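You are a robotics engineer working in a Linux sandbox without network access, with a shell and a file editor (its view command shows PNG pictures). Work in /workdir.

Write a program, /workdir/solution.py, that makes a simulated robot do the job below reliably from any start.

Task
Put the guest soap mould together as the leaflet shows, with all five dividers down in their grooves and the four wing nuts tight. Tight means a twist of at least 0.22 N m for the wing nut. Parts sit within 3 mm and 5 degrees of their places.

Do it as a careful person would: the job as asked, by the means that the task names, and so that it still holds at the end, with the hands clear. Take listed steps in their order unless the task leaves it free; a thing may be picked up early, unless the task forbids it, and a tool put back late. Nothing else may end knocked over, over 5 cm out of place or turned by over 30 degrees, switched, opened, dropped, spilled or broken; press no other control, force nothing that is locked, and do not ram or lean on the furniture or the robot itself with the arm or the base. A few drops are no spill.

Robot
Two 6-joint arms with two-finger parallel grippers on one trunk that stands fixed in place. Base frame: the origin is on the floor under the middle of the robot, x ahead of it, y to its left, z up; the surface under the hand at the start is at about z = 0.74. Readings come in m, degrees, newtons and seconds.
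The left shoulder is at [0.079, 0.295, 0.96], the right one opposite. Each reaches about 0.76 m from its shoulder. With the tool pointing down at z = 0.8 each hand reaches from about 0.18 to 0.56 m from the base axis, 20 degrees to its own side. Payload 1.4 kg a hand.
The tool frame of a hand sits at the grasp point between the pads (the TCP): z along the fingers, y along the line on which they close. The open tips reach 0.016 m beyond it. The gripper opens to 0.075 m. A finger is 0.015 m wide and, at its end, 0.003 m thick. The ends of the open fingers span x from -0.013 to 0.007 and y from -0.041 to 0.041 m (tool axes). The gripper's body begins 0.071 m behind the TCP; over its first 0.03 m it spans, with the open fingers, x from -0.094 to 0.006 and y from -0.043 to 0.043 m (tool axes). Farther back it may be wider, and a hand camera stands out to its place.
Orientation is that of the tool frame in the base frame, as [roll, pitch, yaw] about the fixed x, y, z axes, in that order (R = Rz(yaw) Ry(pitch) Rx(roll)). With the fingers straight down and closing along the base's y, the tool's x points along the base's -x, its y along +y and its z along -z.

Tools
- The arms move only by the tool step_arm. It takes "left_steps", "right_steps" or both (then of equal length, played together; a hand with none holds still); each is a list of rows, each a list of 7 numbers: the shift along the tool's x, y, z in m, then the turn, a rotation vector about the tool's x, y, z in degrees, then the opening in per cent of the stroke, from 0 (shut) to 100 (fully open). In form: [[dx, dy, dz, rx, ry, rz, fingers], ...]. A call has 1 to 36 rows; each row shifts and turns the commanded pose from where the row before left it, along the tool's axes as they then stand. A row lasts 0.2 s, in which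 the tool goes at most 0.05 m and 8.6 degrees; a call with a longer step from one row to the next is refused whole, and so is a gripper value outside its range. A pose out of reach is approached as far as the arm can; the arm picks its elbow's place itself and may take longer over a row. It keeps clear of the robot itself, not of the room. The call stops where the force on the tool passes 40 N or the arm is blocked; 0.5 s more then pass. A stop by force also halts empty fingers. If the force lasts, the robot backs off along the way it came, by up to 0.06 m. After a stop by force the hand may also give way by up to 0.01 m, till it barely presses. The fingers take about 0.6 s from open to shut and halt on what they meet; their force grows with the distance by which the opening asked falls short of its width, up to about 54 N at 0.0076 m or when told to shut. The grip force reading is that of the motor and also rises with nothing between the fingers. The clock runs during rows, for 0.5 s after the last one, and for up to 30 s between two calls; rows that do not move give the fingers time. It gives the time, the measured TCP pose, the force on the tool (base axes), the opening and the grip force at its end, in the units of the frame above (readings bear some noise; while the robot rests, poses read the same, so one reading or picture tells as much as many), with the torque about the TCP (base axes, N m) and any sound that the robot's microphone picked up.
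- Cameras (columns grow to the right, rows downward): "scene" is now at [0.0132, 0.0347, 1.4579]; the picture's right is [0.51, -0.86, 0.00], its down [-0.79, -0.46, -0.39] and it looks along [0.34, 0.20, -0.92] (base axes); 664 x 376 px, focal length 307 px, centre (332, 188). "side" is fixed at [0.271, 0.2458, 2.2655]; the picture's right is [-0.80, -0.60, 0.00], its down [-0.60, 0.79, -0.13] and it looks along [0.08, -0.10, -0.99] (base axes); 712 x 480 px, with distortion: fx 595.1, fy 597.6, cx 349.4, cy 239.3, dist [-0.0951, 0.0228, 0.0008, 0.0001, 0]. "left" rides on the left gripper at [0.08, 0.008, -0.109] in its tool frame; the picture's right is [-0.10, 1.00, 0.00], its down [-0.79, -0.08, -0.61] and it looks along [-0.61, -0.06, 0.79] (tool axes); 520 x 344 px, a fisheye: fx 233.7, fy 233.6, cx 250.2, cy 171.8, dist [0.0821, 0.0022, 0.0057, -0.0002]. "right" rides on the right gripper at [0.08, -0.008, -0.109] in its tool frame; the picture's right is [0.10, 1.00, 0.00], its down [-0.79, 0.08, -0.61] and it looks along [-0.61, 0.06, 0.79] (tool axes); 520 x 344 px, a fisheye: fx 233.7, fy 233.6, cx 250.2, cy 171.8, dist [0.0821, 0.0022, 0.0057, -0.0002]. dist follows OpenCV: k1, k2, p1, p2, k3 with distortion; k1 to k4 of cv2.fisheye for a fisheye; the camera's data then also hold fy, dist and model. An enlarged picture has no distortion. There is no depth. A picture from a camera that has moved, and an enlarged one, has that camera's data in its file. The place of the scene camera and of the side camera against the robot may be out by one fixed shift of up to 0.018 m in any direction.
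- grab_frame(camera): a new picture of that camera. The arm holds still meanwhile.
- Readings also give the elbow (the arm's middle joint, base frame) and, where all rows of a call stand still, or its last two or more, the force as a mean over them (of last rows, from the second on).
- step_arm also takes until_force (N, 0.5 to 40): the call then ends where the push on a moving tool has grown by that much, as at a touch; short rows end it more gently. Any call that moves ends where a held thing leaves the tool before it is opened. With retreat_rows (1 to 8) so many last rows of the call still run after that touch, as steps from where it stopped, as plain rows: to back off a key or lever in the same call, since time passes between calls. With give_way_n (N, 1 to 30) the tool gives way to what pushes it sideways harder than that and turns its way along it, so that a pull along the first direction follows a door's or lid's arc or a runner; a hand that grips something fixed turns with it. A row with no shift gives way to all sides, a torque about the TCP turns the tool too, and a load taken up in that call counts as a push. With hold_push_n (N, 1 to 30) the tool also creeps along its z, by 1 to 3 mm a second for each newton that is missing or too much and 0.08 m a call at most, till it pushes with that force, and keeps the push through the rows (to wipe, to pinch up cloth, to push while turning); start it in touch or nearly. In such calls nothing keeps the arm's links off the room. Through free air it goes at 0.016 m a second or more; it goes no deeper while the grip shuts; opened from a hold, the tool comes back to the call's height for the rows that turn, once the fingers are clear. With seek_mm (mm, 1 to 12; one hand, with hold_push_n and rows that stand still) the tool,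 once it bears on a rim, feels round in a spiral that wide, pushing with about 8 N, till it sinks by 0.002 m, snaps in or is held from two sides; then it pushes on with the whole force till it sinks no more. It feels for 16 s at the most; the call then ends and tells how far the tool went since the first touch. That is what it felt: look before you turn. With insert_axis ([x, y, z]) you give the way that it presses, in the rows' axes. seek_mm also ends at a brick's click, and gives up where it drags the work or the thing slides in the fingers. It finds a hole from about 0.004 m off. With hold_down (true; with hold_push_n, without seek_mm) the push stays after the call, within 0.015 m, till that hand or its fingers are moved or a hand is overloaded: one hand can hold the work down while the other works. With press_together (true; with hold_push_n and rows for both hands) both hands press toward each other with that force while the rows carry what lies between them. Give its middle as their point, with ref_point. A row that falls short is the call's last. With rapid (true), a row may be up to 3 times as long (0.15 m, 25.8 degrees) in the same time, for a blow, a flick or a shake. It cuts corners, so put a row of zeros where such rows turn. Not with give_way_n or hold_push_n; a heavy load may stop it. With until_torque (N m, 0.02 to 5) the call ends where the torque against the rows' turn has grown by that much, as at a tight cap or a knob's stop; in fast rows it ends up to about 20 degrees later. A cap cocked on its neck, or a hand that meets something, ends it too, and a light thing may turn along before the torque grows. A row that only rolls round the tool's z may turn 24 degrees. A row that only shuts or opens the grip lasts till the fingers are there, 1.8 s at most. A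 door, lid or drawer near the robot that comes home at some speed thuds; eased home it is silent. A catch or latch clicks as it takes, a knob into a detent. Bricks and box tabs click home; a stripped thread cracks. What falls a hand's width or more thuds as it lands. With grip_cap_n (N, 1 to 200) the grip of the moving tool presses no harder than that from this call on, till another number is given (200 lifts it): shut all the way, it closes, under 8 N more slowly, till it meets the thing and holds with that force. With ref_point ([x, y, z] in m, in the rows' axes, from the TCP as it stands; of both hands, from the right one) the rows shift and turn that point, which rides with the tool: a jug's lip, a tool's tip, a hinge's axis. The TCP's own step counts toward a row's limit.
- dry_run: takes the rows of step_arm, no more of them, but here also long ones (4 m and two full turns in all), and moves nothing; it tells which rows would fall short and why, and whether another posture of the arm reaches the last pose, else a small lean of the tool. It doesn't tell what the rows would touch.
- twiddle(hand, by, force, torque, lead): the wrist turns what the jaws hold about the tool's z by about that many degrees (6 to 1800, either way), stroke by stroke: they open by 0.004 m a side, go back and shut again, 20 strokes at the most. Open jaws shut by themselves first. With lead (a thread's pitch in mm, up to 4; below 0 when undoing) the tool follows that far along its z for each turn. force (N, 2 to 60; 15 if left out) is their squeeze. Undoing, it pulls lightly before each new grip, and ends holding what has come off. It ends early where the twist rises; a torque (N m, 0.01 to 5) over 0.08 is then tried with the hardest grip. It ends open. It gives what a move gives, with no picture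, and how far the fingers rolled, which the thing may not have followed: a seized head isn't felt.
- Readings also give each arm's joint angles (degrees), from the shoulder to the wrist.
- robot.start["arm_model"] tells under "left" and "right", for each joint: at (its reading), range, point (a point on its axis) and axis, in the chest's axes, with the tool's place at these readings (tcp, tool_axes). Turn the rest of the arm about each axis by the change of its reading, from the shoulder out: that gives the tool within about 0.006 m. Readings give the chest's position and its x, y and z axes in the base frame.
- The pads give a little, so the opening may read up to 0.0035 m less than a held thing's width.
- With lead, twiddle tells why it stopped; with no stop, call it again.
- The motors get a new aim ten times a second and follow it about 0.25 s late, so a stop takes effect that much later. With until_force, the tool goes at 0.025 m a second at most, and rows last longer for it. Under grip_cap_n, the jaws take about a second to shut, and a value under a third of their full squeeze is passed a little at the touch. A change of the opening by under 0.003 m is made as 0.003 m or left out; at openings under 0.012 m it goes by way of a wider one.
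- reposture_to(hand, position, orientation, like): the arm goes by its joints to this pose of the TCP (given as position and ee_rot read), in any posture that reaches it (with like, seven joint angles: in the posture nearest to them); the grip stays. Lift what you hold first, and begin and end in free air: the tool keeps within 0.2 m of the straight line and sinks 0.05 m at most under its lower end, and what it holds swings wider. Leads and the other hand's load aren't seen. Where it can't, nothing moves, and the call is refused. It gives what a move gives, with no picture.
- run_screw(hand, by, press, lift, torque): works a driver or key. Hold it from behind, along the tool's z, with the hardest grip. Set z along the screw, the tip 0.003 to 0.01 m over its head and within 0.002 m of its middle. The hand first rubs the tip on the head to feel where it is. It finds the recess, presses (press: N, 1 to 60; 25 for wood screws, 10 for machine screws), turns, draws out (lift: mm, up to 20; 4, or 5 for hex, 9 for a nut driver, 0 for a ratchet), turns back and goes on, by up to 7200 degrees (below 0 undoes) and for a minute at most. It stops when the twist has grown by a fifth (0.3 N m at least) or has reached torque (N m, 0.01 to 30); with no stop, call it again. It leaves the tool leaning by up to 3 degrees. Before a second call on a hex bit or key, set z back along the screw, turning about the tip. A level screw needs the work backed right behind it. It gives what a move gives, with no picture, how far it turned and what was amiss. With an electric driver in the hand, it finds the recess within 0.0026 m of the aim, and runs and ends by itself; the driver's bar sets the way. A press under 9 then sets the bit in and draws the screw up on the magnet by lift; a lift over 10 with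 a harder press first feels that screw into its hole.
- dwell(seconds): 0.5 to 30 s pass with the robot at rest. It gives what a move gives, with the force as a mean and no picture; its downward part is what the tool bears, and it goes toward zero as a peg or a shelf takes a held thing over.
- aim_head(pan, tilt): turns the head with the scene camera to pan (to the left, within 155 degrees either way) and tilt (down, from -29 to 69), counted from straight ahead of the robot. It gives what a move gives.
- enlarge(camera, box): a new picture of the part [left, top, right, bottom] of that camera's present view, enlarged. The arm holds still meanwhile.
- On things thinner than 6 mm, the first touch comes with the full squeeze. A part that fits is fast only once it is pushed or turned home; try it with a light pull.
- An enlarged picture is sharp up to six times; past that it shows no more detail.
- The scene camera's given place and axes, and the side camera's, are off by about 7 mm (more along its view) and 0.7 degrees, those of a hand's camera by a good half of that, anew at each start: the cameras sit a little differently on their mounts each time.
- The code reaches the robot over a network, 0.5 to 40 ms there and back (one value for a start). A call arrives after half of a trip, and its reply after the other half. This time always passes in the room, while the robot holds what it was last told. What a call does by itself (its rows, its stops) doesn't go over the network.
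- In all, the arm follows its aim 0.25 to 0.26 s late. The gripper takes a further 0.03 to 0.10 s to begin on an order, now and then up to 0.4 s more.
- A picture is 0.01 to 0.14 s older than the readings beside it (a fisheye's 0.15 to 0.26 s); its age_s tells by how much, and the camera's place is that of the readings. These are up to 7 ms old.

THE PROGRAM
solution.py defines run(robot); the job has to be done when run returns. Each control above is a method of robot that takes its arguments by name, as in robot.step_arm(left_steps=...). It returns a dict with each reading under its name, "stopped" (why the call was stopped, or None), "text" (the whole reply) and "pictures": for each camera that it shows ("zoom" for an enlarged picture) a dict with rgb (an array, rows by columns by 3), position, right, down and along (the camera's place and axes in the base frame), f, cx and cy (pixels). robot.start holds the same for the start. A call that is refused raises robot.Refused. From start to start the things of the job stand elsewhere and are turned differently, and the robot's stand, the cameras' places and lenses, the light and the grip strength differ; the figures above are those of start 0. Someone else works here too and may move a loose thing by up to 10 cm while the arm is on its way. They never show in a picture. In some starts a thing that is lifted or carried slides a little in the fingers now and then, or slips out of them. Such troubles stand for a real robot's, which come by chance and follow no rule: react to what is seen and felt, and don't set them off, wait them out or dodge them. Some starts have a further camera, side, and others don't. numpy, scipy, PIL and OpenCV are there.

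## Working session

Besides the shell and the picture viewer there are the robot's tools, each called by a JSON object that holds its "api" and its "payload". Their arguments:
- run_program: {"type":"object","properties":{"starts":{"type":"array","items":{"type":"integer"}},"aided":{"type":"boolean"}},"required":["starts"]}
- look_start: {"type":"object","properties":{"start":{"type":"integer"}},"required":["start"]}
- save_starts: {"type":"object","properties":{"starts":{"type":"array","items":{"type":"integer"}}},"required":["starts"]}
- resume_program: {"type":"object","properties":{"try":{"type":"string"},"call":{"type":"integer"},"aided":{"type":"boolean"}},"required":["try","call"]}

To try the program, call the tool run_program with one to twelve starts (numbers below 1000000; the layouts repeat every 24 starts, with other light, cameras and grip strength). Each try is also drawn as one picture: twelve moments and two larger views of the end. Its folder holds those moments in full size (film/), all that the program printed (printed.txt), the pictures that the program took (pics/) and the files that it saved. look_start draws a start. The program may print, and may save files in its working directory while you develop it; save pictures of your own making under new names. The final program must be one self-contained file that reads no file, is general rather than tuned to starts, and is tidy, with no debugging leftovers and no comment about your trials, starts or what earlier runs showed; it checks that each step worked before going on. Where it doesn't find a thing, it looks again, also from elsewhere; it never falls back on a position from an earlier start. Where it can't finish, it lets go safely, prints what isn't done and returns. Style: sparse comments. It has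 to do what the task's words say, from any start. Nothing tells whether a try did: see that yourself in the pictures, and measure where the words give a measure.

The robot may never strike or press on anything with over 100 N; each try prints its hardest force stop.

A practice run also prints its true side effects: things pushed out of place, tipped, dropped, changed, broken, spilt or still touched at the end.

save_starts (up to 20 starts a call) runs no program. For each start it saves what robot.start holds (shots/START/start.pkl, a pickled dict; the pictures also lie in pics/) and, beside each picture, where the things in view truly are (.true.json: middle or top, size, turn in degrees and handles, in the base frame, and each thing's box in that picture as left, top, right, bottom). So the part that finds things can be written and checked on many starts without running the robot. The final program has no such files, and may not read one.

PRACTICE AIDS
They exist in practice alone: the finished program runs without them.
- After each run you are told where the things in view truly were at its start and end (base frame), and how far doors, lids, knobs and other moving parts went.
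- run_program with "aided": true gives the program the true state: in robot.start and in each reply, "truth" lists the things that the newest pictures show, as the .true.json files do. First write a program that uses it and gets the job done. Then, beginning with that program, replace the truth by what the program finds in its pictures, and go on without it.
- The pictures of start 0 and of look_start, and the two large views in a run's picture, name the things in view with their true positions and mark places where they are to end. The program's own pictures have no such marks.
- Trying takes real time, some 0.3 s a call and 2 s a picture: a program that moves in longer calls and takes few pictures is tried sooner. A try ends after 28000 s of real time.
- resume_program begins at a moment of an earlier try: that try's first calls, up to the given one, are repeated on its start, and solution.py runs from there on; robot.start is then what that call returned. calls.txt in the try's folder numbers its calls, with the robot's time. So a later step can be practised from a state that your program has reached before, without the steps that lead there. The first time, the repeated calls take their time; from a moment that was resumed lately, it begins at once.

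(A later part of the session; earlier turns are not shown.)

```bash
cd /workdir; cat src/a_base.py src/b_shapes.py src/c_vision.py
```

```text
"""Assembles the guest soap mould with both arms, guided by model fits to the camera pictures."""
from contextlib import suppress
from functools import cached_property, lru_cache
from itertools import product

import cv2
import numpy as np
from scipy.optimize import linear_sum_assignment
from scipy.spatial import ConvexHull
from scipy.spatial.transform import Rotation

MM = 0.001
DEG = np.pi / 180
TABLE = 0.74
HANDS = ("left", "right")
UP = np.array([0.0, 0.0, 1.0])


class Trouble(Exception):
    pass


class Lost(Trouble):
    """A part is not where it was believed to be."""


class Stuck(Trouble):
    """No move is known that would bring the job further."""


# ---------------------------------------------------------------- geometry

def rot(v):
    return cv2.Rodrigues(np.asarray(v, float))[0]


def rotvec(R):
    return Rotation.from_matrix(R).as_rotvec()


def pose(R=None, p=None):
    T = np.eye(4)
    if R is not None:
        T[:3, :3] = R
    if p is not None:
        T[:3, 3] = p
    return T


def shift(x=0.0, y=0.0, z=0.0):
    return pose(p=(x, y, z))


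def turn(x=0.0, y=0.0, z=0.0):
    return pose(rot((x, y, z)))


def flat(x, y, yaw, z=TABLE):
    return pose(rot((0, 0, yaw)), (x, y, z))


def inv(T):
    return pose(T[:3, :3].T, -T[:3, :3].T @ T[:3, 3])


def apply(T, X):
    return np.asarray(X, float) @ T[:3, :3].T + T[:3, 3]


def twist(v):
    return pose(rot(v[3:]), v[:3])


def untwist(T):
    return np.r_[T[:3, 3], rotvec(T[:3, :3])]


def yaw_of(T):
    return np.arctan2(T[1, 0], T[0, 0])


def wrap(a, period=2 * np.pi):
    return (a + period / 2) % period - period / 2


def unit(v):
    return v / np.maximum(np.linalg.norm(v, axis=-1, keepdims=True), 1e-12)


def nearest_rotation(M):
    u, _, v = np.linalg.svd(M)
    return u @ v


def blend(A, B, t):
    return A @ twist(t * untwist(inv(A) @ B))


def sigmas(*v):
    """Three lengths in mm and three angles in degrees."""
    return np.array(v, float) * ([MM] * 3 + [DEG] * 3)



# ---------------------------------------------------------------- shapes

GREEN, GREY, WOOD, BROWN, YELLOW, BLUE, OTHER, WHITE, BLACK, STEEL = range(10)
PLAIN, HOLE, ROD, RING = range(4)

PLATE = 19 * MM
WALL_H = 42 * MM
BAR_H = 15 * MM
HUB_H = 8.8 * MM
STUD_X, STUD_Y, STUD_TOP = 108.3 * MM, 72.2 * MM, 87 * MM
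CELL_X, CELL_Y, END_X = 43.3 * MM, 21.65 * MM, 91.1 * MM
SLOT, WIDE_SLOT = (4.3 * MM, 3.85 * MM), (13.1 * MM, 4.9 * MM)
RACK_PITCH, RACK_FLOOR = 35 * MM, 6 * MM
STROKE = 75 * MM
TIP = 16 * MM


class Solid:
    """A convex body."""

    def __init__(self, corners):
        self.corners = np.array(corners, float)
        self.planes = np.unique(ConvexHull(self.corners).equations.round(7), axis=0)

    def blocks(self, eye, X, inset):
        start = self.planes[:, :3] @ eye + self.planes[:, 3] + inset
        rate = (X - eye) @ self.planes[:, :3].T
        with np.errstate(divide="ignore", invalid="ignore"):
            t = -start / rate
        enter = np.where(rate < 0, t, 0.0).max(1)
        leave = np.where(rate >= 0, t, 1.0).min(1)
        return np.maximum(enter, 0) < np.minimum(leave, 1)

    def distance(self, X):
        return (X @ self.planes[:, :3].T + self.planes[:, 3]).max(-1)


def box(x0, x1, y0, y1, z0, z1):
    return Solid([(x, y, z) for x in (x0, x1) for y in (y0, y1) for z in (z0, z1)])


def post(x, y, z0, z1, radius):
    return Solid([(x + radius * np.cos(t), y + radius * np.sin(t), z) for t in np.arange(10) * np.pi / 5 for z in (z0, z1)])


class Shape:
    """Points along a part's edges, each with its direction and the normals of the two faces that meet there."""

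    def __init__(self, name, colour, size, spacing=3.1 * MM):
        self.name, self.colour, self.size, self.spacing = name, colour, np.array(size) * MM, spacing
        self.rows = np.zeros((0, 15))
        self.solids = []

    def add(self, P, along, a, b, radius, kind=PLAIN, colour=None):
        n = len(P)
        tail = [radius, kind, self.colour if colour is None else colour]
        self.rows = np.vstack([self.rows, np.hstack([P] + [np.broadcast_to(v, (n, 3)) for v in (along, a, b, tail)])])

    def edge(self, p, q, a, b, radius, kind=PLAIN, colour=None):
        p, q = np.array(p, float), np.array(q, float)
        length = np.linalg.norm(q - p)
        trim = min(0.25 * length, 0.4 * self.spacing)
        s = np.linspace(trim, length - trim, max(int(length / self.spacing) + 2, 4 if length > 3 * MM else 1)) / length
        self.add(p + s[:, None] * (q - p), (q - p) / length, a, b, radius, kind, colour)

    def prism(self, outline, lo, hi, radius, frame=np.eye(3)):
        """An anticlockwise outline, drawn out along the third of the frame's axes."""
        pts = np.array(outline, float) @ frame[:2]
        w = frame[2]
        steps = unit(np.roll(pts, -1, 0) - pts)
        normals = np.cross(steps, np.cross(frame[0], frame[1]))
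        for i, p in enumerate(pts):
            q = pts[(i + 1) % len(pts)]
            self.edge(p + lo * w, q + lo * w, -w, normals[i], radius)
            if hi is not None:
                self.edge(p + hi * w, q + hi * w, w, normals[i], radius)
                if normals[i - 1] @ steps[i] < -0.5:
                    self.edge(p + lo * w, p + hi * w, normals[i - 1], normals[i], radius)

    def ring(self, x, y, z, radius, kind=HOLE, colour=None, n=20):
        t = np.arange(n) * 2 * np.pi / n
        out = np.c_[np.cos(t), np.sin(t), np.zeros(n)]
        self.add(radius * out + (x, y, z), np.cross(UP, out), UP, -out if kind == HOLE else out, 0.0, kind, colour)

    def rod(self, x, y, z0, z1, radius):
        for side in (1, -1):
            self.edge((x, y, z0), (x, y, z1), (side, 0, 0), (0, 0, 0), radius, ROD, STEEL)

    @cached_property
    def hull(self):
        return Solid(np.vstack([solid.corners for solid in self.solids]))

    def block(self):
        (l, w, h) = self.size
        return box(-l / 2, l / 2, -w / 2, w / 2, 0, h)


UPRIGHT = np.array([(1.0, 0, 0), (0, 0, 1), (0, 1, 0)])


def rectangle(l, w):
    return [(-l / 2, -w / 2), (l / 2, -w / 2), (l / 2, w / 2), (-l / 2, w / 2)]


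def wall(name, size, grooves):
    """The grooves (middle, width, depth) are on the +y side."""
    s = Shape(name, WOOD, size)
    s.grooves = np.array(grooves)
    right, y = s.size[:2] / 2
    left = -right
    outline = rectangle(*s.size[:2])[:3]
    s.solids.append(box(left, right, -y, y - max(g[2] for g in grooves), 0, WALL_H))
    for x, w, d in sorted(grooves, reverse=True):
        outline += [(x + w / 2, y), (x + w / 2, y - d), (x - w / 2, y - d), (x - w / 2, y)]
        s.solids.append(box(x + w / 2, right, -y, y, 0, WALL_H))
        right = x - w / 2
    s.solids.append(box(left, right, -y, y, 0, WALL_H))
    s.prism(outline + [(left, y)], 0, WALL_H, 0.5 * MM)
    return s


def long_wall():
    s = wall("long wall", (244, 18, 42), [(k * CELL_X, *SLOT) for k in (-1, 0, 1)] + [(k * END_X, *WIDE_SLOT) for k in (-1, 1)])
    for k in (-1, 1):
        s.ring(k * STUD_X, 0, WALL_H - 0.8 * MM, 3.7 * MM)
    return s


def divider(name, colour, length, cuts, from_top):
    s = Shape(name, colour, (length, 3.2, 50.4))
    (l, t, _), h = s.size / 2, s.size[2]
    w, c, z = 2.2 * MM, 1.8 * MM, 24.5 * MM
    outline = [(-l, 0), (l, 0), (l, h)]
    for x in sorted(cuts, reverse=True):
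        outline += [(x + w + c, h), (x + w, h - c), (x + w, z), (x - w, z), (x - w, h - c), (x - w - c, h)]
    outline.append((-l, h))
    if not from_top:
        outline = [(x, h - z) for x, z in outline[::-1]]
    s.prism(outline, -t, t, 0.3 * MM, UPRIGHT)
    s.solids.append(s.block())
    return s


def plank(name, size):
    s = Shape(name, BROWN, size)
    s.prism(rectangle(*s.size[:2]), 0, s.size[2], 0.7 * MM)
    s.solids.append(s.block())
    return s


def clamp_bar():
    s = plank("clamp bar", (172.2, 30, 15))
    for k in (-1, 1):
        s.ring(k * STUD_Y, 0, BAR_H - 0.8 * MM, 3.85 * MM)
    return s


def mould_base():
    s = Shape("base", GREY, (248, 176, 19))
    s.prism(rectangle(*s.size[:2]), 3 * MM, PLATE, 2 * MM)
    s.solids.append(s.block())
    for x in (-STUD_X, STUD_X):
        for y in (-STUD_Y, STUD_Y):
            s.rod(x, y, PLATE + 2 * MM, STUD_TOP - 2 * MM, 3 * MM)
            s.ring(x, y, STUD_TOP, 2 * MM, RING, STEEL, 12)
            s.solids.append(post(x, y, PLATE, STUD_TOP, 3 * MM))
    return s


def wing_nut():
    s = Shape("wing nut", STEEL, (34, 15, 18), 1.3 * MM)
    s.ring(0, 0, HUB_H - 0.3 * MM, 7.0 * MM, RING, n=36)
    s.ring(0, 0, HUB_H - 0.4 * MM, 3.3 * MM, n=24)
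    s.prism([(7.4 * MM * np.cos(t), 7.4 * MM * np.sin(t)) for t in np.arange(30) * np.pi / 15], 0, None, 0.3 * MM)
    s.rod(0, 0, 0.5 * MM, HUB_H - 0.5 * MM, 7.2 * MM)
    s.solids.append(post(0, 0, 0, HUB_H - 0.4 * MM, 7.3 * MM))
    wing = np.array([(6.5, 2.6), (10.9, 3.2), (16.7, 9.2), (17, 15), (13.6, 18), (9.3, 17.1), (5.8, 8.4)]) * MM
    for outline in (wing, wing[::-1] * (-1, 1)):
        s.prism(outline, -1.7 * MM, 1.7 * MM, 0.4 * MM, UPRIGHT)
        s.solids.append(Solid([(x, y, z) for x, z in outline for y in (-1.7 * MM, 1.7 * MM)]))
    return s


def finger(side):
    """In the tool's frame with the jaws shut; sections are (z, x from, x to, thickness)."""
    s = Shape("finger", BLACK, (0, 0, 0), 1.0 * MM)
    sections = np.array(FINGER) * MM
    rings = [[(x, side * y, z) for x in (x0, x1) for y in (0, t)] for z, x0, x1, t in sections]
    s.solids = [Solid(a + b) for a, b in zip(rings, rings[1:])]
    (slant, _, inner, outer), (slant2, _, _, outer2) = rings[:2]
    X, Y = np.array([1.0, 0, 0]), np.array([0.0, side, 0])
    s.edge(outer, outer2, X, Y, 0.3 * MM)
    s.edge(inner, outer, X, UP, 0.3 * MM)
    s.edge(inner, slant, -Y, UP, 0.3 * MM)
    s.edge(slant, slant2, -Y, unit(UP - X), 0.3 * MM)
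    return s


FINGER = [(16, -3, 5, 3), (-4, -23, 6, 6.5), (-26, -46, 6.5, 15), (-52, -75, 7, 24), (-75, -90, 7, 24)]
SHAPES = dict(base=mould_base(), long=long_wall(), bar=clamp_bar(), nut=wing_nut(), rack=plank("rack", (70, 168.5, 19)),
              short=wall("short wall", (135, 12, 42), [(k * CELL_Y, *SLOT) for k in (-1, 1)]),
              yellow=divider("long divider", YELLOW, 177, (-CELL_X, 0, CELL_X), True),
              blue=divider("short divider", BLUE, 132.9, (-CELL_Y, CELL_Y), False))
FINGERS = {side: finger(side) for side in (-1, 1)}
PALM = Shape("palm", BLACK, (0, 0, 0))
PALM.solids.append(box(-0.094, 0.006, -0.045, 0.045, -0.2, -0.064))
MOULD = Shape("mould", WOOD, (248, 176, 72))
MOULD.solids += [MOULD.block()] + [box(k * 0.093, k * 0.124, -0.088, 0.088, 0, 0.088) for k in (-1, 1)]

# ---------------------------------------------------------------- pictures

# Hues as (log red/green, log blue/green), counted from the table's hue: class, two ends of a line, spread.
HUES = [(GREEN, (-0.01, 0.02), (0.02, -0.06), 0.04), (GREY, (0.11, 0.14), (0.20, -0.08), 0.045),
        (WOOD, (0.29, -0.24), (0.58, -0.95), 0.075), (BROWN, (0.32, 0.03), (0.55, -0.27), 0.055),
        (YELLOW, (0.30, -1.05), (0.42, -2.6), 0.10), (BLUE, (-0.08, 0.36), (-0.65, 0.85), 0.10),
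        (OTHER, (0.38, 0.16), (0.9, 0.45), 0.04), (OTHER, (-0.25, -0.25), (-0.9, -0.75), 0.08),
        (OTHER, (0.25, 0.5), (0.8, 1.2), 0.08)]


def hue_table():
    a, b = np.meshgrid(np.arange(-100, 101) / 100, np.arange(-280, 131) / 100, indexing="ij")
    X = np.dstack([a, b])
    table = np.zeros(a.shape + (OTHER + 1,))
    for kind, p, q, spread in HUES:
        p, d = np.array(p), np.subtract(q, p)
        along = np.clip((X - p) @ d / (d @ d), 0, 1)
        table[..., kind] += (1 + np.sum((X - p - along[..., None] * d) ** 2, -1) / (4 * spread ** 2)) ** -4.0
    table[..., OTHER] += 1e-4
    return (table / table.sum(-1, keepdims=True)).astype(np.float32)


HUE_TABLE = hue_table()


def log_colour(rgb):
    v = np.log(rgb + 4.0)
    return v[..., 0] - v[..., 1], v[..., 2] - v[..., 1], v[..., 1]


class Picture:
    def __init__(self, shot, hue=None):
        self.rgb = cv2.GaussianBlur(shot["rgb"].astype(np.float32), (0, 0), 0.7)
        self.size = np.array(self.rgb.shape[1::-1])
        self.focal = np.array([shot["f"], shot.get("fy", shot["f"])])
        self.centre = np.array([shot["cx"], shot["cy"]]) - 0.5
        self.fisheye = shot["dist"] if shot.get("model") == "fisheye" else None
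        self.given = pose(nearest_rotation(np.array([shot["right"], shot["down"], shot["along"]]).T), shot["position"])
        self.find_table(hue)

    def find_table(self, hue):
        """The table's hue and brightness set the white balance."""
        a, b, light = (v.ravel() for v in log_colour(cv2.resize(self.rgb, None, fx=0.25, fy=0.25, interpolation=cv2.INTER_AREA)))
        lit = light > 3.4
        if hue is None:
            count = np.histogram2d(a[lit], b[lit], bins=(50, 70), range=((-0.35, 0.15), (-0.55, 0.15)))[0]
            count = cv2.GaussianBlur(count, (0, 0), 1.5)
            peaks = np.argwhere((count == cv2.dilate(count, np.ones((5, 5)))) & (count > 0.12 * count.max()))
            hue = peaks[0] / 100 + (-0.345, -0.545) if len(peaks) else np.array([-0.12, -0.2])
        near = lit & (np.hypot(a - hue[0], (b - hue[1]) / 1.5) < 0.045)
        self.hue = np.array([np.median(a[near]), np.median(b[near])]) if near.mean() > 0.03 else hue
        self.light = np.median(light[near]) if near.mean() > 0.03 else np.percentile(light, 60) - 0.3

    def classify(self, rgb):
        a, b, light = log_colour(rgb)
        i = np.clip((a - self.hue[0]) * 100 + 100.5, 0, 200).astype(int)
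        j = np.clip((b - self.hue[1]) * 100 + 280.5, 0, 410).astype(int)
        p = HUE_TABLE[i, j]
        light = light - self.light
        white = p[..., GREY] * np.clip((light + 0.35) / 0.3, 0, 1)
        black = (p[..., GREY] + 0.5 * p[..., OTHER]) * np.clip((-0.3 - light) / 0.3, 0, 1)
        p[..., BROWN] += p[..., WOOD] * np.clip((-0.7 - light) / 0.3, 0, 1) * (b - self.hue[1] > -0.42)
        return np.concatenate([p, np.stack([white, black, np.ones_like(white)], -1)], -1)

    @cached_property
    def grain(self):
        """The direction of the edges as a doubled angle, of length one where they are clear."""
        gx, gy = (cv2.Sobel(self.rgb, -1, *d, scale=0.125) for d in ((1, 0), (0, 1)))
        xx, yy, xy = (gx * gx).sum(2), (gy * gy).sum(2), (gx * gy).sum(2)
        return np.dstack([xx - yy, 2 * xy]) / (xx + yy + (0.018 * (np.linalg.norm(self.rgb, axis=2) + 25)) ** 2)[..., None]

    def project(self, X):
        """Pixels of points given in the camera's frame."""
        if self.fisheye is None:
            return X[..., :2] / np.maximum(X[..., 2:], 1e-4) * self.focal + self.centre
        r = np.maximum(np.hypot(X[..., 0], X[..., 1]), 1e-9)
        t = np.arctan2(r, X[..., 2])
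        bent = t * np.polyval(np.r_[self.fisheye[::-1], 1.0], np.minimum(t * t, 2.0))
        return X[..., :2] * (bent / r)[..., None] * self.focal + self.centre

    def inside(self, uv, margin=0):
        ok = np.all((uv >= margin) & (uv <= self.size - 1 - margin), -1)
        if self.fisheye is not None:
            ok &= np.linalg.norm((uv - self.centre) / self.focal, axis=-1) < 1.12
        return ok

    def sample(self, uv):
        uv = uv.astype(np.float32)
        return cv2.remap(self.rgb, uv[..., 0], uv[..., 1], cv2.INTER_LINEAR, borderMode=cv2.BORDER_REPLICATE)


# ---------------------------------------------------------------- model fitting

class Node:
    """A frame or a part, placed relative to its parent, with a belief about where it is."""

    def __init__(self, T, shape=None, parent=None):
        self.T, self.shape, self.parent = T, shape, parent

    @property
    def world(self):
        return self.T if self.parent is None else self.parent.world @ self.T

    def chain(self):
        return [self] + ([] if self.parent is None else self.parent.chain())

    def attach(self, parent):
        T = self.world
        self.parent, self.T = parent, T if parent is None else inv(parent.world) @ T


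class View:
    """Pictures taken from one place; `hiding` are bodies that are in the way but are not fitted."""

    def __init__(self, camera, pictures, hiding=()):
        self.camera, self.pictures, self.hiding = camera, pictures, list(hiding)


def hidden(part, eye, X, inset):
    T = inv(part.world)
    eye, X = apply(T, eye), apply(T, X)
    near = part.shape.hull.blocks(eye, X, inset)
    if near.any() and len(part.shape.solids) > 1:
        near[near] = np.any([solid.blocks(eye, X[near], inset) for solid in part.shape.solids], 0)
    return near


def visible_edges(part, view, others):
    """The part's edge points that the camera sees: place, outward direction (part's frame), kind and colour."""
    rows = part.shape.rows
    eye = apply(inv(part.world), view.camera.world[:3, 3])
    P, along, a, b = rows[:, :3], rows[:, 3:6], rows[:, 6:9], rows[:, 9:12]
    radius, kind = rows[:, 12:13], rows[:, 13]
    sight = unit(eye - P)
    fa, fb = np.sum(a * sight, 1), np.sum(b * sight, 1)
    out = unit(np.cross(along, sight))
    rod, hole = kind == ROD, kind == HOLE
    out *= np.where(rod, a[:, 0], np.sign(np.sum(out * np.where(hole[:, None], b, a + b), 1)))[:, None]
    rim = np.minimum(fa, fb) < 0.0
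    held = part.parent is not None and part.parent is view.camera.parent and part.shape.colour != BLACK
    bisector = unit(a + b)
    axis = P - radius * bisector / np.maximum(np.sum(bisector * a, 1, keepdims=True), 0.5)
    X = np.where(rod[:, None], P + radius * out, axis + radius * np.where(rim[:, None], out, bisector))
    keep = np.where(hole | (kind == RING), fa > 0.3, rod | np.where(rim, np.maximum(fa, fb) > 0.0, np.minimum(fa, fb) > (0.05 if held else 0.15)))
    keep &= np.abs(np.sum(along * sight, 1)) < 0.96
    index = np.flatnonzero(keep)
    world = apply(part.world, X[index])
    exempt = (kind[index] != PLAIN) & (part.shape.colour != STEEL)
    eye = view.camera.world[:3, 3]
    beyond = world + 0.12 * unit(world - eye) + 0.001 * out[index] @ part.world[:3, :3].T
    seen = ~hidden(part, eye, world, 0.45 * MM) | exempt
    alike = np.zeros(len(index), bool)
    for other in others:
        if other is not part:
            seen &= ~hidden(other, eye, world, -0.3 * MM)
            if other.shape.colour == part.shape.colour:
                alike |= hidden(other, eye, beyond, 0.0)
    for other in view.hiding:
        seen &= ~hidden(other, eye, world, -1.0 * MM)
    index, alike = index[seen], alike[seen]
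    return dict(X=X[index], along=along[index], out=out[index], rim=rim[index] & ~alike & (kind[index] == PLAIN),
                kind=kind[index], colour=rows[index, 14].astype(int), freedom=np.sqrt(1 - 0.97 * held * out[index, 1] ** 2))


def find_edges(picture, T, edges, reach):
    """Looks across each edge point for the nearest likely edge of the picture, within about `reach` metres."""
    X = apply(T, edges["X"])
    uv = picture.project(X)
    tangent = unit(picture.project(X + 1e-4 * edges["along"] @ T[:3, :3].T) - uv)
    normal = np.c_[-tangent[:, 1], tangent[:, 0]]
    scale = np.sum((picture.project(X + 1e-4 * edges["out"] @ T[:3, :3].T) - uv) * normal, 1) / 1e-4
    normal *= np.sign(scale)[:, None]
    scale = np.abs(scale)
    index = np.flatnonzero(picture.inside(uv, 4) & (X[:, 2] > 0.02))
    if not len(index):
        return None
    uv, tangent, normal, scale = uv[index], tangent[index], normal[index], scale[index]
    spread = np.clip(np.maximum(reach * edges["freedom"][index], 0.45 * MM) * scale, 1.0, 45)
    half = int(np.ceil(2 * spread.max())) + 4
    s = np.arange(-half, half + 1.0)
    line = uv[:, None] + s[None, :, None] * normal[:, None]
    width = np.clip(0.0004 * scale, 0.7, 3)[:, None, None] * tangent[:, None]
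    rgb = sum(picture.sample(line + k * width) for k in (-1, 0, 1)) / 3
    slope = np.linalg.norm(rgb[:, 2:] - rgb[:, :-2], axis=2)
    contrast = (slope / (np.linalg.norm(rgb[:, 1:-1], axis=2) + 25))[:, 2:-2]
    classes = picture.classify(rgb)
    colour = edges["colour"][index, None]
    own = np.take_along_axis(classes, colour[..., None], 2)[..., 0]
    own = own + (colour == YELLOW) * 0.4 * classes[..., WOOD] + (colour == BROWN) * 0.3 * classes[..., WOOD]
    inner = np.maximum.reduce([own[:, :-6], own[:, 1:-5], own[:, 2:-4]])
    outer = np.minimum(own[:, 6:], own[:, 5:-1])
    darker = rgb[:, 5:-1].sum(2) < rgb[:, 1:-5].sum(2)
    rim, kind = edges["rim"][index, None], edges["kind"][index, None]
    fits = np.where(rim, inner * (1 - 0.92 * outer), np.where(kind == HOLE, inner * darker, 0.5 * np.minimum(inner, np.maximum(outer, 0.2))))
    fits = np.where(colour == STEEL, 0.8, fits)
    s = s[3:-3]
    peak = (slope[:, 2:-2] >= slope[:, 1:-3]) & (slope[:, 2:-2] > slope[:, 3:-1]) & picture.inside(line[:, 3:-3], 1)
    worth = peak * fits * np.clip((contrast - 0.015) / 0.08, 0, 1)
    score = worth * (0.6 + contrast) * np.exp(-0.5 * (s / spread[:, None]) ** 2) * (np.abs(s) <= 2 * spread[:, None] + 0.5)
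    best = score.argmax(1)
    k = np.arange(len(best))
    lo, mid, hi = (slope[k, best + i] for i in (1, 2, 3))
    offset = s[best] + np.clip(0.5 * (lo - hi) / np.minimum(lo - 2 * mid + hi, -1e-6), -0.5, 0.5)
    return dict(index=index, normal=normal, scale=scale, uv=uv + offset[:, None] * normal,
                worth=np.where(score[k, best] > 0, worth[k, best], 0.0))


class Fit:
    """Moves the loose nodes until the parts' edges lie on those in the views.

    `loose` maps a node to its sigmas or covariance, or to a pair of that and its expected pose.
    """

    def __init__(self, views, parts, loose, scenery=(), reaches=(4, 2, 1, 0.5)):
        self.nodes = list(loose)
        self.priors = [v if isinstance(v, tuple) else (v, n.T.copy()) for n, v in loose.items()]
        others = list(parts) + [p for p in scenery if p not in parts]
        edges = None
        for i, reach in enumerate(reaches):
            if i % 2 == 0:
                edges = [(view, part, visible_edges(part, view, others)) for view in views for part in parts]
            self.matches = []
            for view, part, e in edges:
                for picture in view.pictures:
                    m = find_edges(picture, inv(view.camera.world) @ part.world, e, reach * MM)
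                    if m is not None:
                        m.update(view=view, part=part, picture=picture, X=e["X"][m["index"]], rim=e["rim"][m["index"]],
                                 across=np.abs(e["along"][m["index"], 0]) < 0.99)
                        self.matches.append(m)
            for narrow in (1.0, 0.5, 0.3):
                self.step(reach * MM * narrow)

    def step(self, tolerance):
        n = 6 * len(self.nodes)
        H, g = np.zeros((n, n)), np.zeros(n)
        for m in self.matches:
            camera, picture = m["view"].camera, m["picture"]
            world = apply(m["part"].world, m["X"])
            X = apply(inv(camera.world), world)
            uv = picture.project(X)
            error = np.sum((uv - m["uv"]) * m["normal"], 1)
            slope = np.stack([np.sum((picture.project(X + 1e-5 * e) - uv) * m["normal"], 1) / 1e-5 for e in np.eye(3)], 1)
            slope = slope @ camera.world[:3, :3].T
            noise = np.hypot(0.35, m["scale"] * np.where(m["rim"], 0.10, 0.25) * MM)
            weight = m["worth"] / (1 + (error / np.hypot(noise, tolerance * m["scale"])) ** 2) ** 2 / noise ** 2 / 6
            J = np.zeros((len(X), n))
            for sign, chain in ((1, m["part"].chain()), (-1, camera.chain())):
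                for node in chain:
                    if node in self.nodes:
                        k = 6 * self.nodes.index(node)
                        local = slope @ node.world[:3, :3]
                        J[:, k:k + 6] += sign * np.hstack([local, np.cross(apply(inv(node.world), world), local)])
            H += J.T @ (J * weight[:, None])
            g += J.T @ (weight * error)
            m.update(error=error, J=J, weight=weight, slope=slope)
        for k, (node, (sigma, expected)) in enumerate(zip(self.nodes, self.priors)):
            k = slice(6 * k, 6 * k + 6)
            A = np.kron(np.eye(2), expected[:3, :3].T @ node.T[:3, :3])
            W = A.T @ np.linalg.inv(sigma if sigma.ndim == 2 else np.diag(sigma ** 2 + 1e-12))
            H[k, k] += W @ A
            g[k] += W @ untwist(inv(expected) @ node.T)
        self.cov = np.linalg.inv(H)
        for node, d in zip(self.nodes, (-self.cov @ g).reshape(-1, 6)):
            node.T = node.T @ twist(d)

    def support(self, *parts, across=False):
        """The share of the parts' outline, or of their crosswise edges, that lies on edges of the picture; and how many points do."""
        hits = [((m["worth"] > 0.15) & (np.abs(m["error"]) < np.hypot(0.8, 0.5 * MM * m["scale"])))[m["across" if across else "rim"]]
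                for m in self.matches if m["part"] in parts]
        hits = np.concatenate(hits) if hits else np.zeros(0)
        return (hits.mean() if len(hits) else 0.0), int(hits.sum())

    def doubt(self, node):
        k = 6 * self.nodes.index(node)
        return self.cov[k:k + 6, k:k + 6]


def swing_onto(view, parts, node, span=7 * DEG):
    """Turns `node` about the camera so that the parts' outlines meet their colours in the first picture."""
    picture, Tc = view.pictures[0], view.camera.world
    maps = cv2.GaussianBlur(picture.classify(picture.rgb), (0, 0), 2.0)
    X, sign, colour = [], [], []
    for part in parts:
        e = visible_edges(part, view, parts)
        for side in (-1, 1):
            X.append(apply(inv(Tc) @ part.world, e["X"] + side * 0.003 * e["out"])[e["rim"]][::3])
            colour.append(e["colour"][e["rim"]][::3])
            sign.append(np.full(len(X[-1]), -side))
    X, sign, colour = np.vstack(X), np.concatenate(sign), np.concatenate(colour)
    keep = picture.inside(picture.project(X), 10)
    X, sign, colour = X[keep], sign[keep], colour[keep]
    best = np.zeros(3)
    for half, n, rolls in ((span, 17, 5), (span / 6, 7, 5)):
        steps = np.linspace(-half, half, n)
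        turns = best + np.array([(a, b, c) for a in steps for b in steps for c in np.linspace(-half, half, rolls) * 0.7])
        uv = picture.project(X @ Rotation.from_rotvec(turns).as_matrix())
        u, v = np.clip(uv + 0.5, 0, picture.size - 1).astype(int).transpose(2, 0, 1)
        best = turns[np.argmax((maps[v, u, colour] * sign).sum(1))]
    node.T = Tc @ pose(rot(best)) @ inv(Tc) @ node.T


def grid(x=0.0, y=0.0, z=0.0, step=0.5 * MM):
    axes = [np.arange(-round(v / step), round(v / step) + 1) * step for v in (x, y, z)]
    return np.stack(np.meshgrid(*axes, indexing="ij"), -1).reshape(-1, 3)


def search(view, part, others, turns, shifts, step=0.5 * MM, pictures=(-1,), lengthwise=1.0, reluctance=0.0, stiff=1.0):
    """Moves the part, and what it carries, by the turn and shift in its own frame at which its edges best follow the pictures'."""
    pictures, start = [view.pictures[i] for i in pictures], part.T
    frame = inv(view.camera.world) @ part.world
    fields = [cv2.GaussianBlur(p.grain, (0, 0), max(0.5, 0.4 * step * p.focal[0] / np.linalg.norm(frame[:3, 3]))) for p in pictures]
    group = [(part, np.eye(4))] + [(p, p.T) for p in others if p.parent is part]
    best, least = (-1.0, start), [10] * len(pictures)
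    for k, R in enumerate([np.eye(4)] + turns):
        part.T = start @ R
        edges = [(frame @ R @ T, visible_edges(p, view, others)) for p, T in group]
        X = np.vstack([apply(T, e["X"]) for T, e in edges])
        along = np.vstack([e["along"] @ T[:3, :3].T for T, e in edges])
        weights = np.concatenate([np.where(np.abs(e["along"][:, 0]) > 0.99, lengthwise, 1.0) for _, e in edges])
        X, along, weights = (v[::1 + len(weights) // 400] for v in (X, along, weights))
        totals = np.maximum([p.inside(p.project(X)) @ weights for p in pictures], least)
        if k == 0:
            least = np.maximum(0.8 * totals, 10)
        elif len(X) > 10:
            score = -reluctance * np.sqrt(np.linalg.norm(shifts * stiff, axis=1) / 0.01 + np.linalg.norm(rotvec(R[:3, :3])) / (6 * DEG))
            for picture, field, total in zip(pictures, fields, totals):
                t = unit(picture.project(X + 1e-4 * along) - picture.project(X))
                uv = picture.project(X + (shifts @ frame[:3, :3].T)[:, None]).astype(np.float32)
                found = cv2.remap(field, uv[..., 0], uv[..., 1], cv2.INTER_LINEAR)
                score += (found[..., 0] * (t[:, 1] ** 2 - t[:, 0] ** 2) - found[..., 1] * 2 * t[:, 0] * t[:, 1]) @ weights / total / len(pictures)
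            best = max(best, (score.max(), start @ pose(p=shifts[score.argmax()]) @ R), key=lambda b: b[0])
    part.T = best[1]
    return best[0]


def turns_about(point, axis, degrees):
    return [pose(p=point) @ pose(rot(np.multiply(axis, a * DEG))) @ pose(p=np.negative(point)) for a in degrees]


def groove_side(view, wall, others):
    """How much more the wall's top is notched on its grooved side than on the other, from -1 to 1."""
    picture, (x, w, d) = view.pictures[0], wall.shape.grooves.T
    contrast = []
    for side in (1, -1):
        spots = np.array([np.c_[x + k * (w / 2 + 3 * MM), side * (wall.shape.size[1] / 2 - 0.55 * d), np.full(len(x), WALL_H)] for k in (-1, 0, 1)])
        X = apply(wall.world, spots)
        uv = picture.project(apply(inv(view.camera.world), X))
        seen = picture.inside(uv, 2).all(0)
        for other in list(others) + view.hiding:
            if other is not wall:
                seen &= ~hidden(other, view.camera.world[:3, 3], X.reshape(-1, 3), -MM).reshape(3, -1).any(0)
        rgb = np.log(picture.sample(uv) + 10)
        contrast.append(np.where(seen, np.linalg.norm(rgb[::2] - rgb[1], axis=2).min(0), np.nan))
    both = np.isfinite(contrast).all(0)
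    a, b = np.array(contrast)[:, both].sum(1)
    return (a - b) / (a + b + 0.15)
```

```bash
cd /workdir; cat src/d_chain.py src/e_arm.py src/f_world.py
```

```text
# ---------------------------------------------------------------- kinematics

def reading_pose(reply, hand):
    return pose(Rotation.from_euler("xyz", reply[hand + "_ee_rot"], degrees=True).as_matrix(), reply[hand + "_position"])


class Chain:
    """One arm's geometry. The angles are swing, shoulder, elbow (0 when straight), wrist pitch, wrist roll and twist."""

    def __init__(self, start, hand):
        model, used = start["arm_model"][hand], [0, 1, 3, 4, 5, 6]
        chest = np.array(start["chest position"])
        P, last = np.array(model["point"])[used] + chest, unit(np.array(model["axis"][6]))
        tool = pose(nearest_rotation(np.array(model["tool_axes"]).T), chest + model["tcp"])
        wrist = P[5] + last * ((P[4] - P[5]) @ last)
        self.root = np.r_[P[0, :2], P[1, 2]]
        self.offset = np.linalg.norm(P[1, :2] - P[0, :2])
        self.links = np.linalg.norm(np.diff([P[1], P[2], P[3], wrist], axis=0), axis=1)
        self.hand = -apply(inv(tool), wrist) * (1, 0, 1)
        self.limits = np.radians(model["range"])[used]
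        self.limits[1:4] += (self.angles(tool) - np.radians(model["at"])[used])[1:4, None]
        self.limits[[0, 4, 5]] -= self.limits[[0, 4, 5]].mean(1, keepdims=True)

    def frames(self, q):
        """The tool's pose, and a point and the axis of each joint."""
        out, side = np.array([np.cos(q[0]), np.sin(q[0]), 0]), np.array([-np.sin(q[0]), np.cos(q[0]), 0])
        pitch = np.cumsum(q[1:4])
        steps = self.links[:, None] * (np.outer(np.sin(pitch), out) + np.outer(np.cos(pitch), UP))
        P = np.cumsum(np.vstack([self.root, self.offset * out, steps, np.zeros(3)]), 0)
        W = rot(q[0] * UP) @ rot((0, pitch[2], 0))
        R = W @ rot((q[4], 0, 0)) @ rot(q[5] * UP)
        return pose(R, P[5] + R @ self.hand), P, np.array([UP, side, side, side, W[:, 0], R[:, 2]])

    def pose(self, q):
        return self.frames(q)[0]

    def solve(self, T):
        """The angles for any number of poses, and how much reach is left over in metres."""
        R = T[..., :3, :3]
        wrist = T[..., :3, 3] - R @ self.hand - self.root
        swing = np.arctan2(wrist[..., 1], wrist[..., 0])
        c, s = np.cos(swing)[..., None], np.sin(swing)[..., None]
        out, side = c * R[..., 0, :] + s * R[..., 1, :], c * R[..., 1, :] - s * R[..., 0, :]
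        pitch = np.arctan2(out[..., 2], R[..., 2, 2]) % (2 * np.pi)
        a, b, w = self.links
        r = np.hypot(wrist[..., 0], wrist[..., 1]) - self.offset - w * np.sin(pitch)
        z = wrist[..., 2] - w * np.cos(pitch)
        elbow = np.arccos(np.clip((r * r + z * z - a * a - b * b) / (2 * a * b), -1, 1))
        shoulder = np.arctan2(r, z) - np.arctan2(b * np.sin(elbow), a + b * np.cos(elbow))
        q = [swing, shoulder, elbow, pitch - shoulder - elbow, -np.arcsin(np.clip(side[..., 2], -1, 1)),
             np.arctan2(side[..., 0], side[..., 1])]
        return np.stack(q, -1), a + b - np.hypot(r, z)

    def angles(self, T):
        return self.solve(T)[0]


# ---------------------------------------------------------------- arms

FRICTION = np.array([0.28, 0.76, 0.55, 0.45, 0.42, 0.44]) * DEG
SWAY = FRICTION * (1, 1, -1, -1, 1, 1)
PLAY = np.array([0.17, 0.03, 0.03, 0.03, 0.08, 0.06]) * DEG
FOLDED = np.array([180, 180, 145, 180, 180, 180]) * DEG
DRIFT = sigmas(4, 4, 4, 1, 1, 1)
DOWN = np.diag([-1.0, 1.0, -1.0, 1.0])


def line(start, end, step):
    gap = untwist(inv(start) @ end)
    n = int(max(np.linalg.norm(gap[:3]) / step, np.linalg.norm(gap[3:]) / (5 * DEG))) + 1
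    return [blend(start, end, (i + 1) / n) for i in range(n)]


class Calibration:
    """A Kalman filter for the gap between the tool's reading and its true pose; its last six states are local."""

    SIGMAS = np.r_[np.array([0.7, 1, 1.5, 2, 1.5, 3.5, 0.1, 0.4, 0.8, 0.8]) * DEG, [0.006] * 6, 0.5 * PLAY[0],
                   sigmas(15, 15, 2, 0.15, 0.15, 0.8), sigmas(1, 1, 1, 0.5, 0.5, 0.5), sigmas(0.8, 0.8, 0.8, 0.2, 0.2, 0.2)]

    def __init__(self, chain):
        self.chain = chain
        self.state = np.zeros(len(self.SIGMAS))
        self.state[6:10] = np.array([0.04, 0.1, 0.7, 1.0]) * DEG
        self.state[16] = PLAY[0]
        self.cov = np.diag(self.SIGMAS ** 2)

    def features(self, q, slack):
        T, P, A = self.chain.frames(q)
        J = np.vstack([np.cross(A, T[:3, 3] - P).T, A.T])
        masses = np.array([(P[1] + P[2]) / 2, (P[2] + P[3]) / 2, P[4], apply(T, (-0.03, 0, -0.09))])
        weights = np.outer([12, 9, 8, 7], -UP)
        load = [A[i] @ np.cross(masses - P[i], weights)[min(i - 1, 3):].sum(0) for i in range(1, 5)]
        base = np.eye(6)
        base[:3, 3:] = np.cross(np.eye(3), T[:3, 3] - P[0]).T
        world = np.hstack([J, J[:, 1:5] * load, J * (q - (0, 0.5, 1, 1.5, 0, 0)), J @ (slack / PLAY[0])[:, None], base])
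        turned = np.kron(np.eye(2), T[:3, :3].T)
        return np.hstack([turned @ world, np.eye(6), turned])

    def gap(self, q, slack=np.zeros(6)):
        return self.features(q, slack) @ self.state

    def doubt(self, q, slack):
        H = self.features(q, slack)
        return H @ self.cov @ H.T

    def travel(self, distance):
        keep = np.ones(len(self.state))
        keep[-6:] = 0.96 * np.exp(-distance / 0.12)
        self.state *= keep
        self.cov = self.cov * np.outer(keep, keep) + np.diag((1 - keep ** 2) * self.SIGMAS ** 2)

    def learn(self, q, slack, change, doubt):
        H = self.features(q, slack)
        before = H @ self.cov @ H.T
        gain = self.cov @ H.T @ np.linalg.inv(before)
        self.state += gain @ change
        self.cov -= gain @ (before - doubt) @ gain.T


class Arm:
    def __init__(self, robot, hand):
        self.robot, self.hand = robot, hand
        self.chain = Chain(robot.start, hand)
        self.calibration = Calibration(self.chain)
        self.aim = reading_pose(robot.start, hand)
        self.q = self.chain.angles(self.aim)
        self.slack = np.zeros(6)
        self.opening = STROKE
        self.tool = Node(self.aim)
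        self.camera = Node(inv(self.aim) @ Picture(robot.start["pictures"][hand]).given, parent=self.tool)
        self.fingers = [Node(np.eye(4), FINGERS[side], self.tool) for side in (-1, 1)]
        self.bodies = self.fingers + [Node(np.eye(4), PALM, self.tool)]
        self.held, self.grasped = None, 0.0
        self.still = True
        self.note(robot.start, [])

    def note(self, reply, path):
        """Takes in a reply, and follows the play in the gears along the path that led to it."""
        q = self.chain.angles(reading_pose(reply, self.hand))
        motor, link = self.q, self.q + self.slack
        for aim in path:
            motor = np.clip(motor, aim - FRICTION, aim + FRICTION)
            link = np.clip(link, motor - PLAY, motor + PLAY)
        self.slack = np.clip(link - q, -PLAY, PLAY)
        self.calibration.travel(np.linalg.norm((q - self.q) * (0.4, 0.4, 0.3, 0.2, 0.2, 0.1)))
        self.q, self.reply = q, reply
        self.width = reply[self.hand + "_gripper_width"]
        self.force = np.array(reply.get(self.hand + "_mean force", reply[self.hand + "_force"]))
        self.torque = np.array(reply[self.hand + "_torque"])
        self.tool.T = self.chain.pose(q) @ twist(self.calibration.gap(q, self.slack))
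        for side, node in zip((-1, 1), self.fingers):
            node.T = shift(y=side * (self.width + (1.0 * MM if self.held else 0)) / 2)

    def resume(self):
        """Makes the commanded pose the measured one."""
        self.aim = self.chain.pose(self.q)
        position, orientation, like = (list(self.reply[f"{self.hand}_{key}"]) for key in ("position", "ee_rot", "joint angles"))
        with suppress(self.robot.Refused):
            self.note(self.robot.reposture_to(hand=self.hand, position=position, orientation=orientation, like=like), [])

    def angles_for(self, T):
        q = self.chain.angles(T)
        for _ in range(2):
            q = self.chain.angles(T @ inv(twist(self.calibration.gap(q))))
        return q

    def effort(self, T):
        """A cost for any number of poses: small well inside the arm's range, infinite outside it."""
        T = T.copy()
        T[..., :3, 3] -= self.calibration.state[17:20]
        q, spare = self.chain.solve(T)
        q = q - self.calibration.state[:6]
        room = np.minimum(q - self.chain.limits[:, 0], np.minimum(self.chain.limits[:, 1], FOLDED) - q).min(-1)
        cost = 1.5 * np.clip(1 - spare / 0.035, 0, 1) ** 2 + np.clip(1 - room / (16 * DEG), 0, 1) ** 2
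        return np.where((spare > 0.004) & (room > 4 * DEG), cost, np.inf)

    def strides(self, q, goal, pace):
        step = untwist(inv(self.chain.pose(q)) @ self.chain.pose(goal))
        return max(np.linalg.norm(step[:3]) / (0.045 * pace), np.linalg.norm(step[3:]) / (8 * DEG * max(pace, 1)))

    def rows(self, path):
        rows = []
        for q in path:
            T = self.chain.pose(q)
            step = untwist(inv(self.aim) @ T)
            rows.append([*map(float, step[:3]), *map(float, step[3:] / DEG), float(100 * self.opening / STROKE)])
            self.aim = T
        return rows

    def run(self, path, **options):
        return play({self: path}, **options)

    def wait(self, rows=2, **options):
        return self.run([self.chain.angles(self.aim)] * rows, **options)

    def jaws(self, opening):
        self.opening = opening
        return self.wait(3)

    def track(self, poses):
        """Joint aims that lead the joints' friction along these true poses."""
        path = np.array([self.q] + [self.angles_for(T) for T in poses])
        lead = np.zeros(6)
        aims = []
        for before, q in zip(path, path[1:]):
            lead = np.clip(lead + 4 * (q - before), -FRICTION, FRICTION)
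            aims.append(q + lead)
        return aims

    def along(self, first, step, middle, last):
        """Goes straight to the first pose in short steps, through the middle ones, and straight on to the last."""
        return self.run(self.track(line(self.tool.T, first[0], step) + middle + line(middle[-1], last[0], step)))

    def glide(self, T, step=0.012, **options):
        return self.run(self.track(line(self.tool.T, T, step)), **options)

    def error(self, T):
        return untwist(inv(T) @ self.tool.T)

    def trim(self, T, gain):
        """In free air, part of what the tool misses its goal by is put down to a drift of the command."""
        self.aim = self.aim @ twist(np.clip(self.error(T), -DRIFT, DRIFT) * np.repeat((gain, gain / 2.5), 3))

    def shake(self, T, size=2.2):
        """Sways the joints about the goal, less and less, which frees them of their friction."""
        goal = self.angles_for(T)
        return self.run([goal + SWAY * a * (-1) ** k for k, a in enumerate(np.linspace(size, 0.8, 8))] + [goal] * 2)

    def settle(self, T, within, tries=3):
        for _ in range(tries):
            if np.all(np.abs(self.error(T)) < within):
                return True
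            self.shake(T)
            self.trim(T, 0.5)
        return np.all(np.abs(self.error(T)) < within)


def play(paths, **options):
    """Runs joint paths of equal length, one for each arm given; tells whether a torque limit ended them."""
    arms, pace = list(paths), 3 if options.get("rapid") else 1
    last = [arm.chain.angles(arm.aim) for arm in arms]
    fine = []
    for goals in zip(*paths.values()):
        n = 1
        while True:
            knots = [np.linspace(q, goal, n + 1) for q, goal in zip(last, goals)]
            if all(arm.strides(a, b, pace) <= 1 for arm, k in zip(arms, knots) for a, b in zip(k, k[1:])):
                break
            n += 1 + n // 4
        fine += list(zip(*[k[1:] for k in knots]))
        last = goals
    for i in range(0, len(fine), 36):
        parts = list(zip(*fine[i:i + 36]))
        reply = arms[0].robot.step_arm(**{arm.hand + "_steps": arm.rows(p) for arm, p in zip(arms, parts)}, **options)
        for arm, p in zip(arms, parts):
            arm.note(reply, [] if reply["stopped"] else p)
            arm.still = len(p) > 1 and np.abs(p[-1] - p[-2]).max() < 1e-6
            if reply["stopped"]:
                arm.aim = arm.chain.pose(arm.q)
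        why = reply["stopped"] or ""
        for arm in arms:
            if arm.held and ("left the tool" in why or arm.width < 0.4 * arm.grasped):
                part, arm.held = arm.held, None
                part.attach(None)
                raise Lost(f"the {part.shape.name} slipped out")
            if np.any(np.abs(untwist(inv(arm.aim) @ arm.chain.pose(arm.q))) > sigmas(45, 45, 45, 15, 15, 35)):
                arm.resume()
                raise Trouble(f"the {arm.hand} arm does not follow")
        if "torque grew" in why:
            return True
        if why:
            raise Trouble(why)
    return False


# ---------------------------------------------------------------- looking

STANDING = sigmas(1.0, 1.0, 0.1, 0.1, 0.1, 0.5)
RACKED = sigmas(1.5, 1.0, 0.2, 1.0, 0.2, 0.7)
FITTED = sigmas(0.5, 0.5, 0.2, 0.4, 0.1, 0.3)
GRIPPED = sigmas(1.0, 0.3, 1.0, 0.4, 0.7, 0.5)
DISTURBED = sigmas(4, 4, 0.1, 0.1, 0.1, 3)
WALLS, DIVIDERS = ("long", "short"), ("yellow", "blue")


def level(node, sigma):
    """The covariance, in the node's own axes, of sigmas given in the table's axes."""
    A = np.kron(np.eye(2), node.world[:3, :3].T)
    return A @ np.diag(sigma ** 2) @ A.T


class Part(Node):
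    def __init__(self, kind, T, parent=None):
        super().__init__(T, SHAPES[kind], parent)
        self.kind, self.slot, self.done = kind, None, False
        self.nominal = None if parent is None else T

    def belief(self):
        """How far the part may have strayed since it was last seen, and from where."""
        if self.parent is None:
            return level(self, STANDING)
        if not isinstance(self.parent, Part):
            return GRIPPED
        return RACKED if self.slot is None else FITTED, blend(self.nominal, self.T, 0.75)

    @property
    def middle(self):
        return apply(self.world, UP * self.shape.size[2] / 2)


class Eyes:
    def __init__(self, robot, arms):
        self.robot, self.arms = robot, arms
        self.hues = {}
        self.parts = []

    def of(self, kind):
        return [part for part in self.parts if part.kind == kind]

    def picture(self, camera, box=None):
        if box is None:
            picture = Picture(self.robot.grab_frame(camera=camera)["pictures"][camera], self.hues.get(camera))
            self.hues.setdefault(camera, picture.hue)
            return picture
        return Picture(self.robot.enlarge(camera=camera, box=[int(v) for v in box])["pictures"]["zoom"], self.hues.get(camera))

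    def view(self, arm, details=(), half=50):
        """The hand camera's picture, with enlarged ones round the given points."""
        if not arm.still:
            arm.wait()
        pictures = [self.picture(arm.hand)]
        for X in details:
            uv = np.clip(pictures[0].project(apply(inv(arm.camera.world), X)), half, pictures[0].size - half)
            pictures.append(self.picture(arm.hand, np.r_[uv - half, uv + half]))
        return View(arm.camera, pictures, [body for a in self.arms for body in a.bodies])

    def in_sight(self, view):
        near = []
        for part in self.parts:
            X = apply(inv(view.camera.world) @ part.world, part.shape.rows[::7, :3])
            limit = 0.2 if part.kind == "nut" else 0.36
            if np.sum(view.pictures[0].inside(view.pictures[0].project(X)) & (np.linalg.norm(X, axis=1) < limit)) > 3:
                near.append(part)
        return near

    def calibrate_mount(self, arm):
        """Finds where the camera sits, from the open fingertips."""
        view = self.view(arm, [apply(f.world, UP * 0.008) for f in arm.fingers], 45)
        view.hiding = []
        given, best = arm.camera.T, (0, arm.camera.T)
        for depth in (0, -0.008, 0.008):
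            arm.camera.T = given @ shift(z=depth)
            fit = Fit([view], arm.fingers, {arm.camera: (sigmas(4, 4, 8, 0.05, 0.05, 0.3), given)}, reaches=(5, 3, 2, 1, 0.5))
            best = max(best, (min(fit.support(f)[0] for f in arm.fingers), arm.camera.T), key=lambda b: b[0])
        arm.camera.T = best[1]
        return best[0] > 0.55

    def fit(self, arm, view, unsure=None, reaches=(4, 2, 1, 0.5)):
        """Fits the hand and the parts in sight to a view, and learns from it where the arm truly is."""
        parts = self.in_sight(view)
        expected = arm.tool.T.copy()
        loose = {arm.tool: (arm.calibration.doubt(arm.q, arm.slack), expected)}
        for part in parts + [p.parent for p in parts if isinstance(p.parent, Part)]:
            loose[part] = (unsure or {}).get(part, part.belief())
        if np.sqrt(np.trace(loose[arm.tool][0][3:, 3:])) > 2 * DEG:
            swing_onto(view, parts, arm.tool)
            Fit([view], parts, {arm.tool: loose[arm.tool]}, self.parts, (12, 8, 5, 3))
        fit = Fit([view], parts, loose, self.parts, reaches)
        arm.calibration.learn(arm.q, arm.slack, untwist(inv(expected) @ arm.tool.T), fit.doubt(arm.tool))
        return fit
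```

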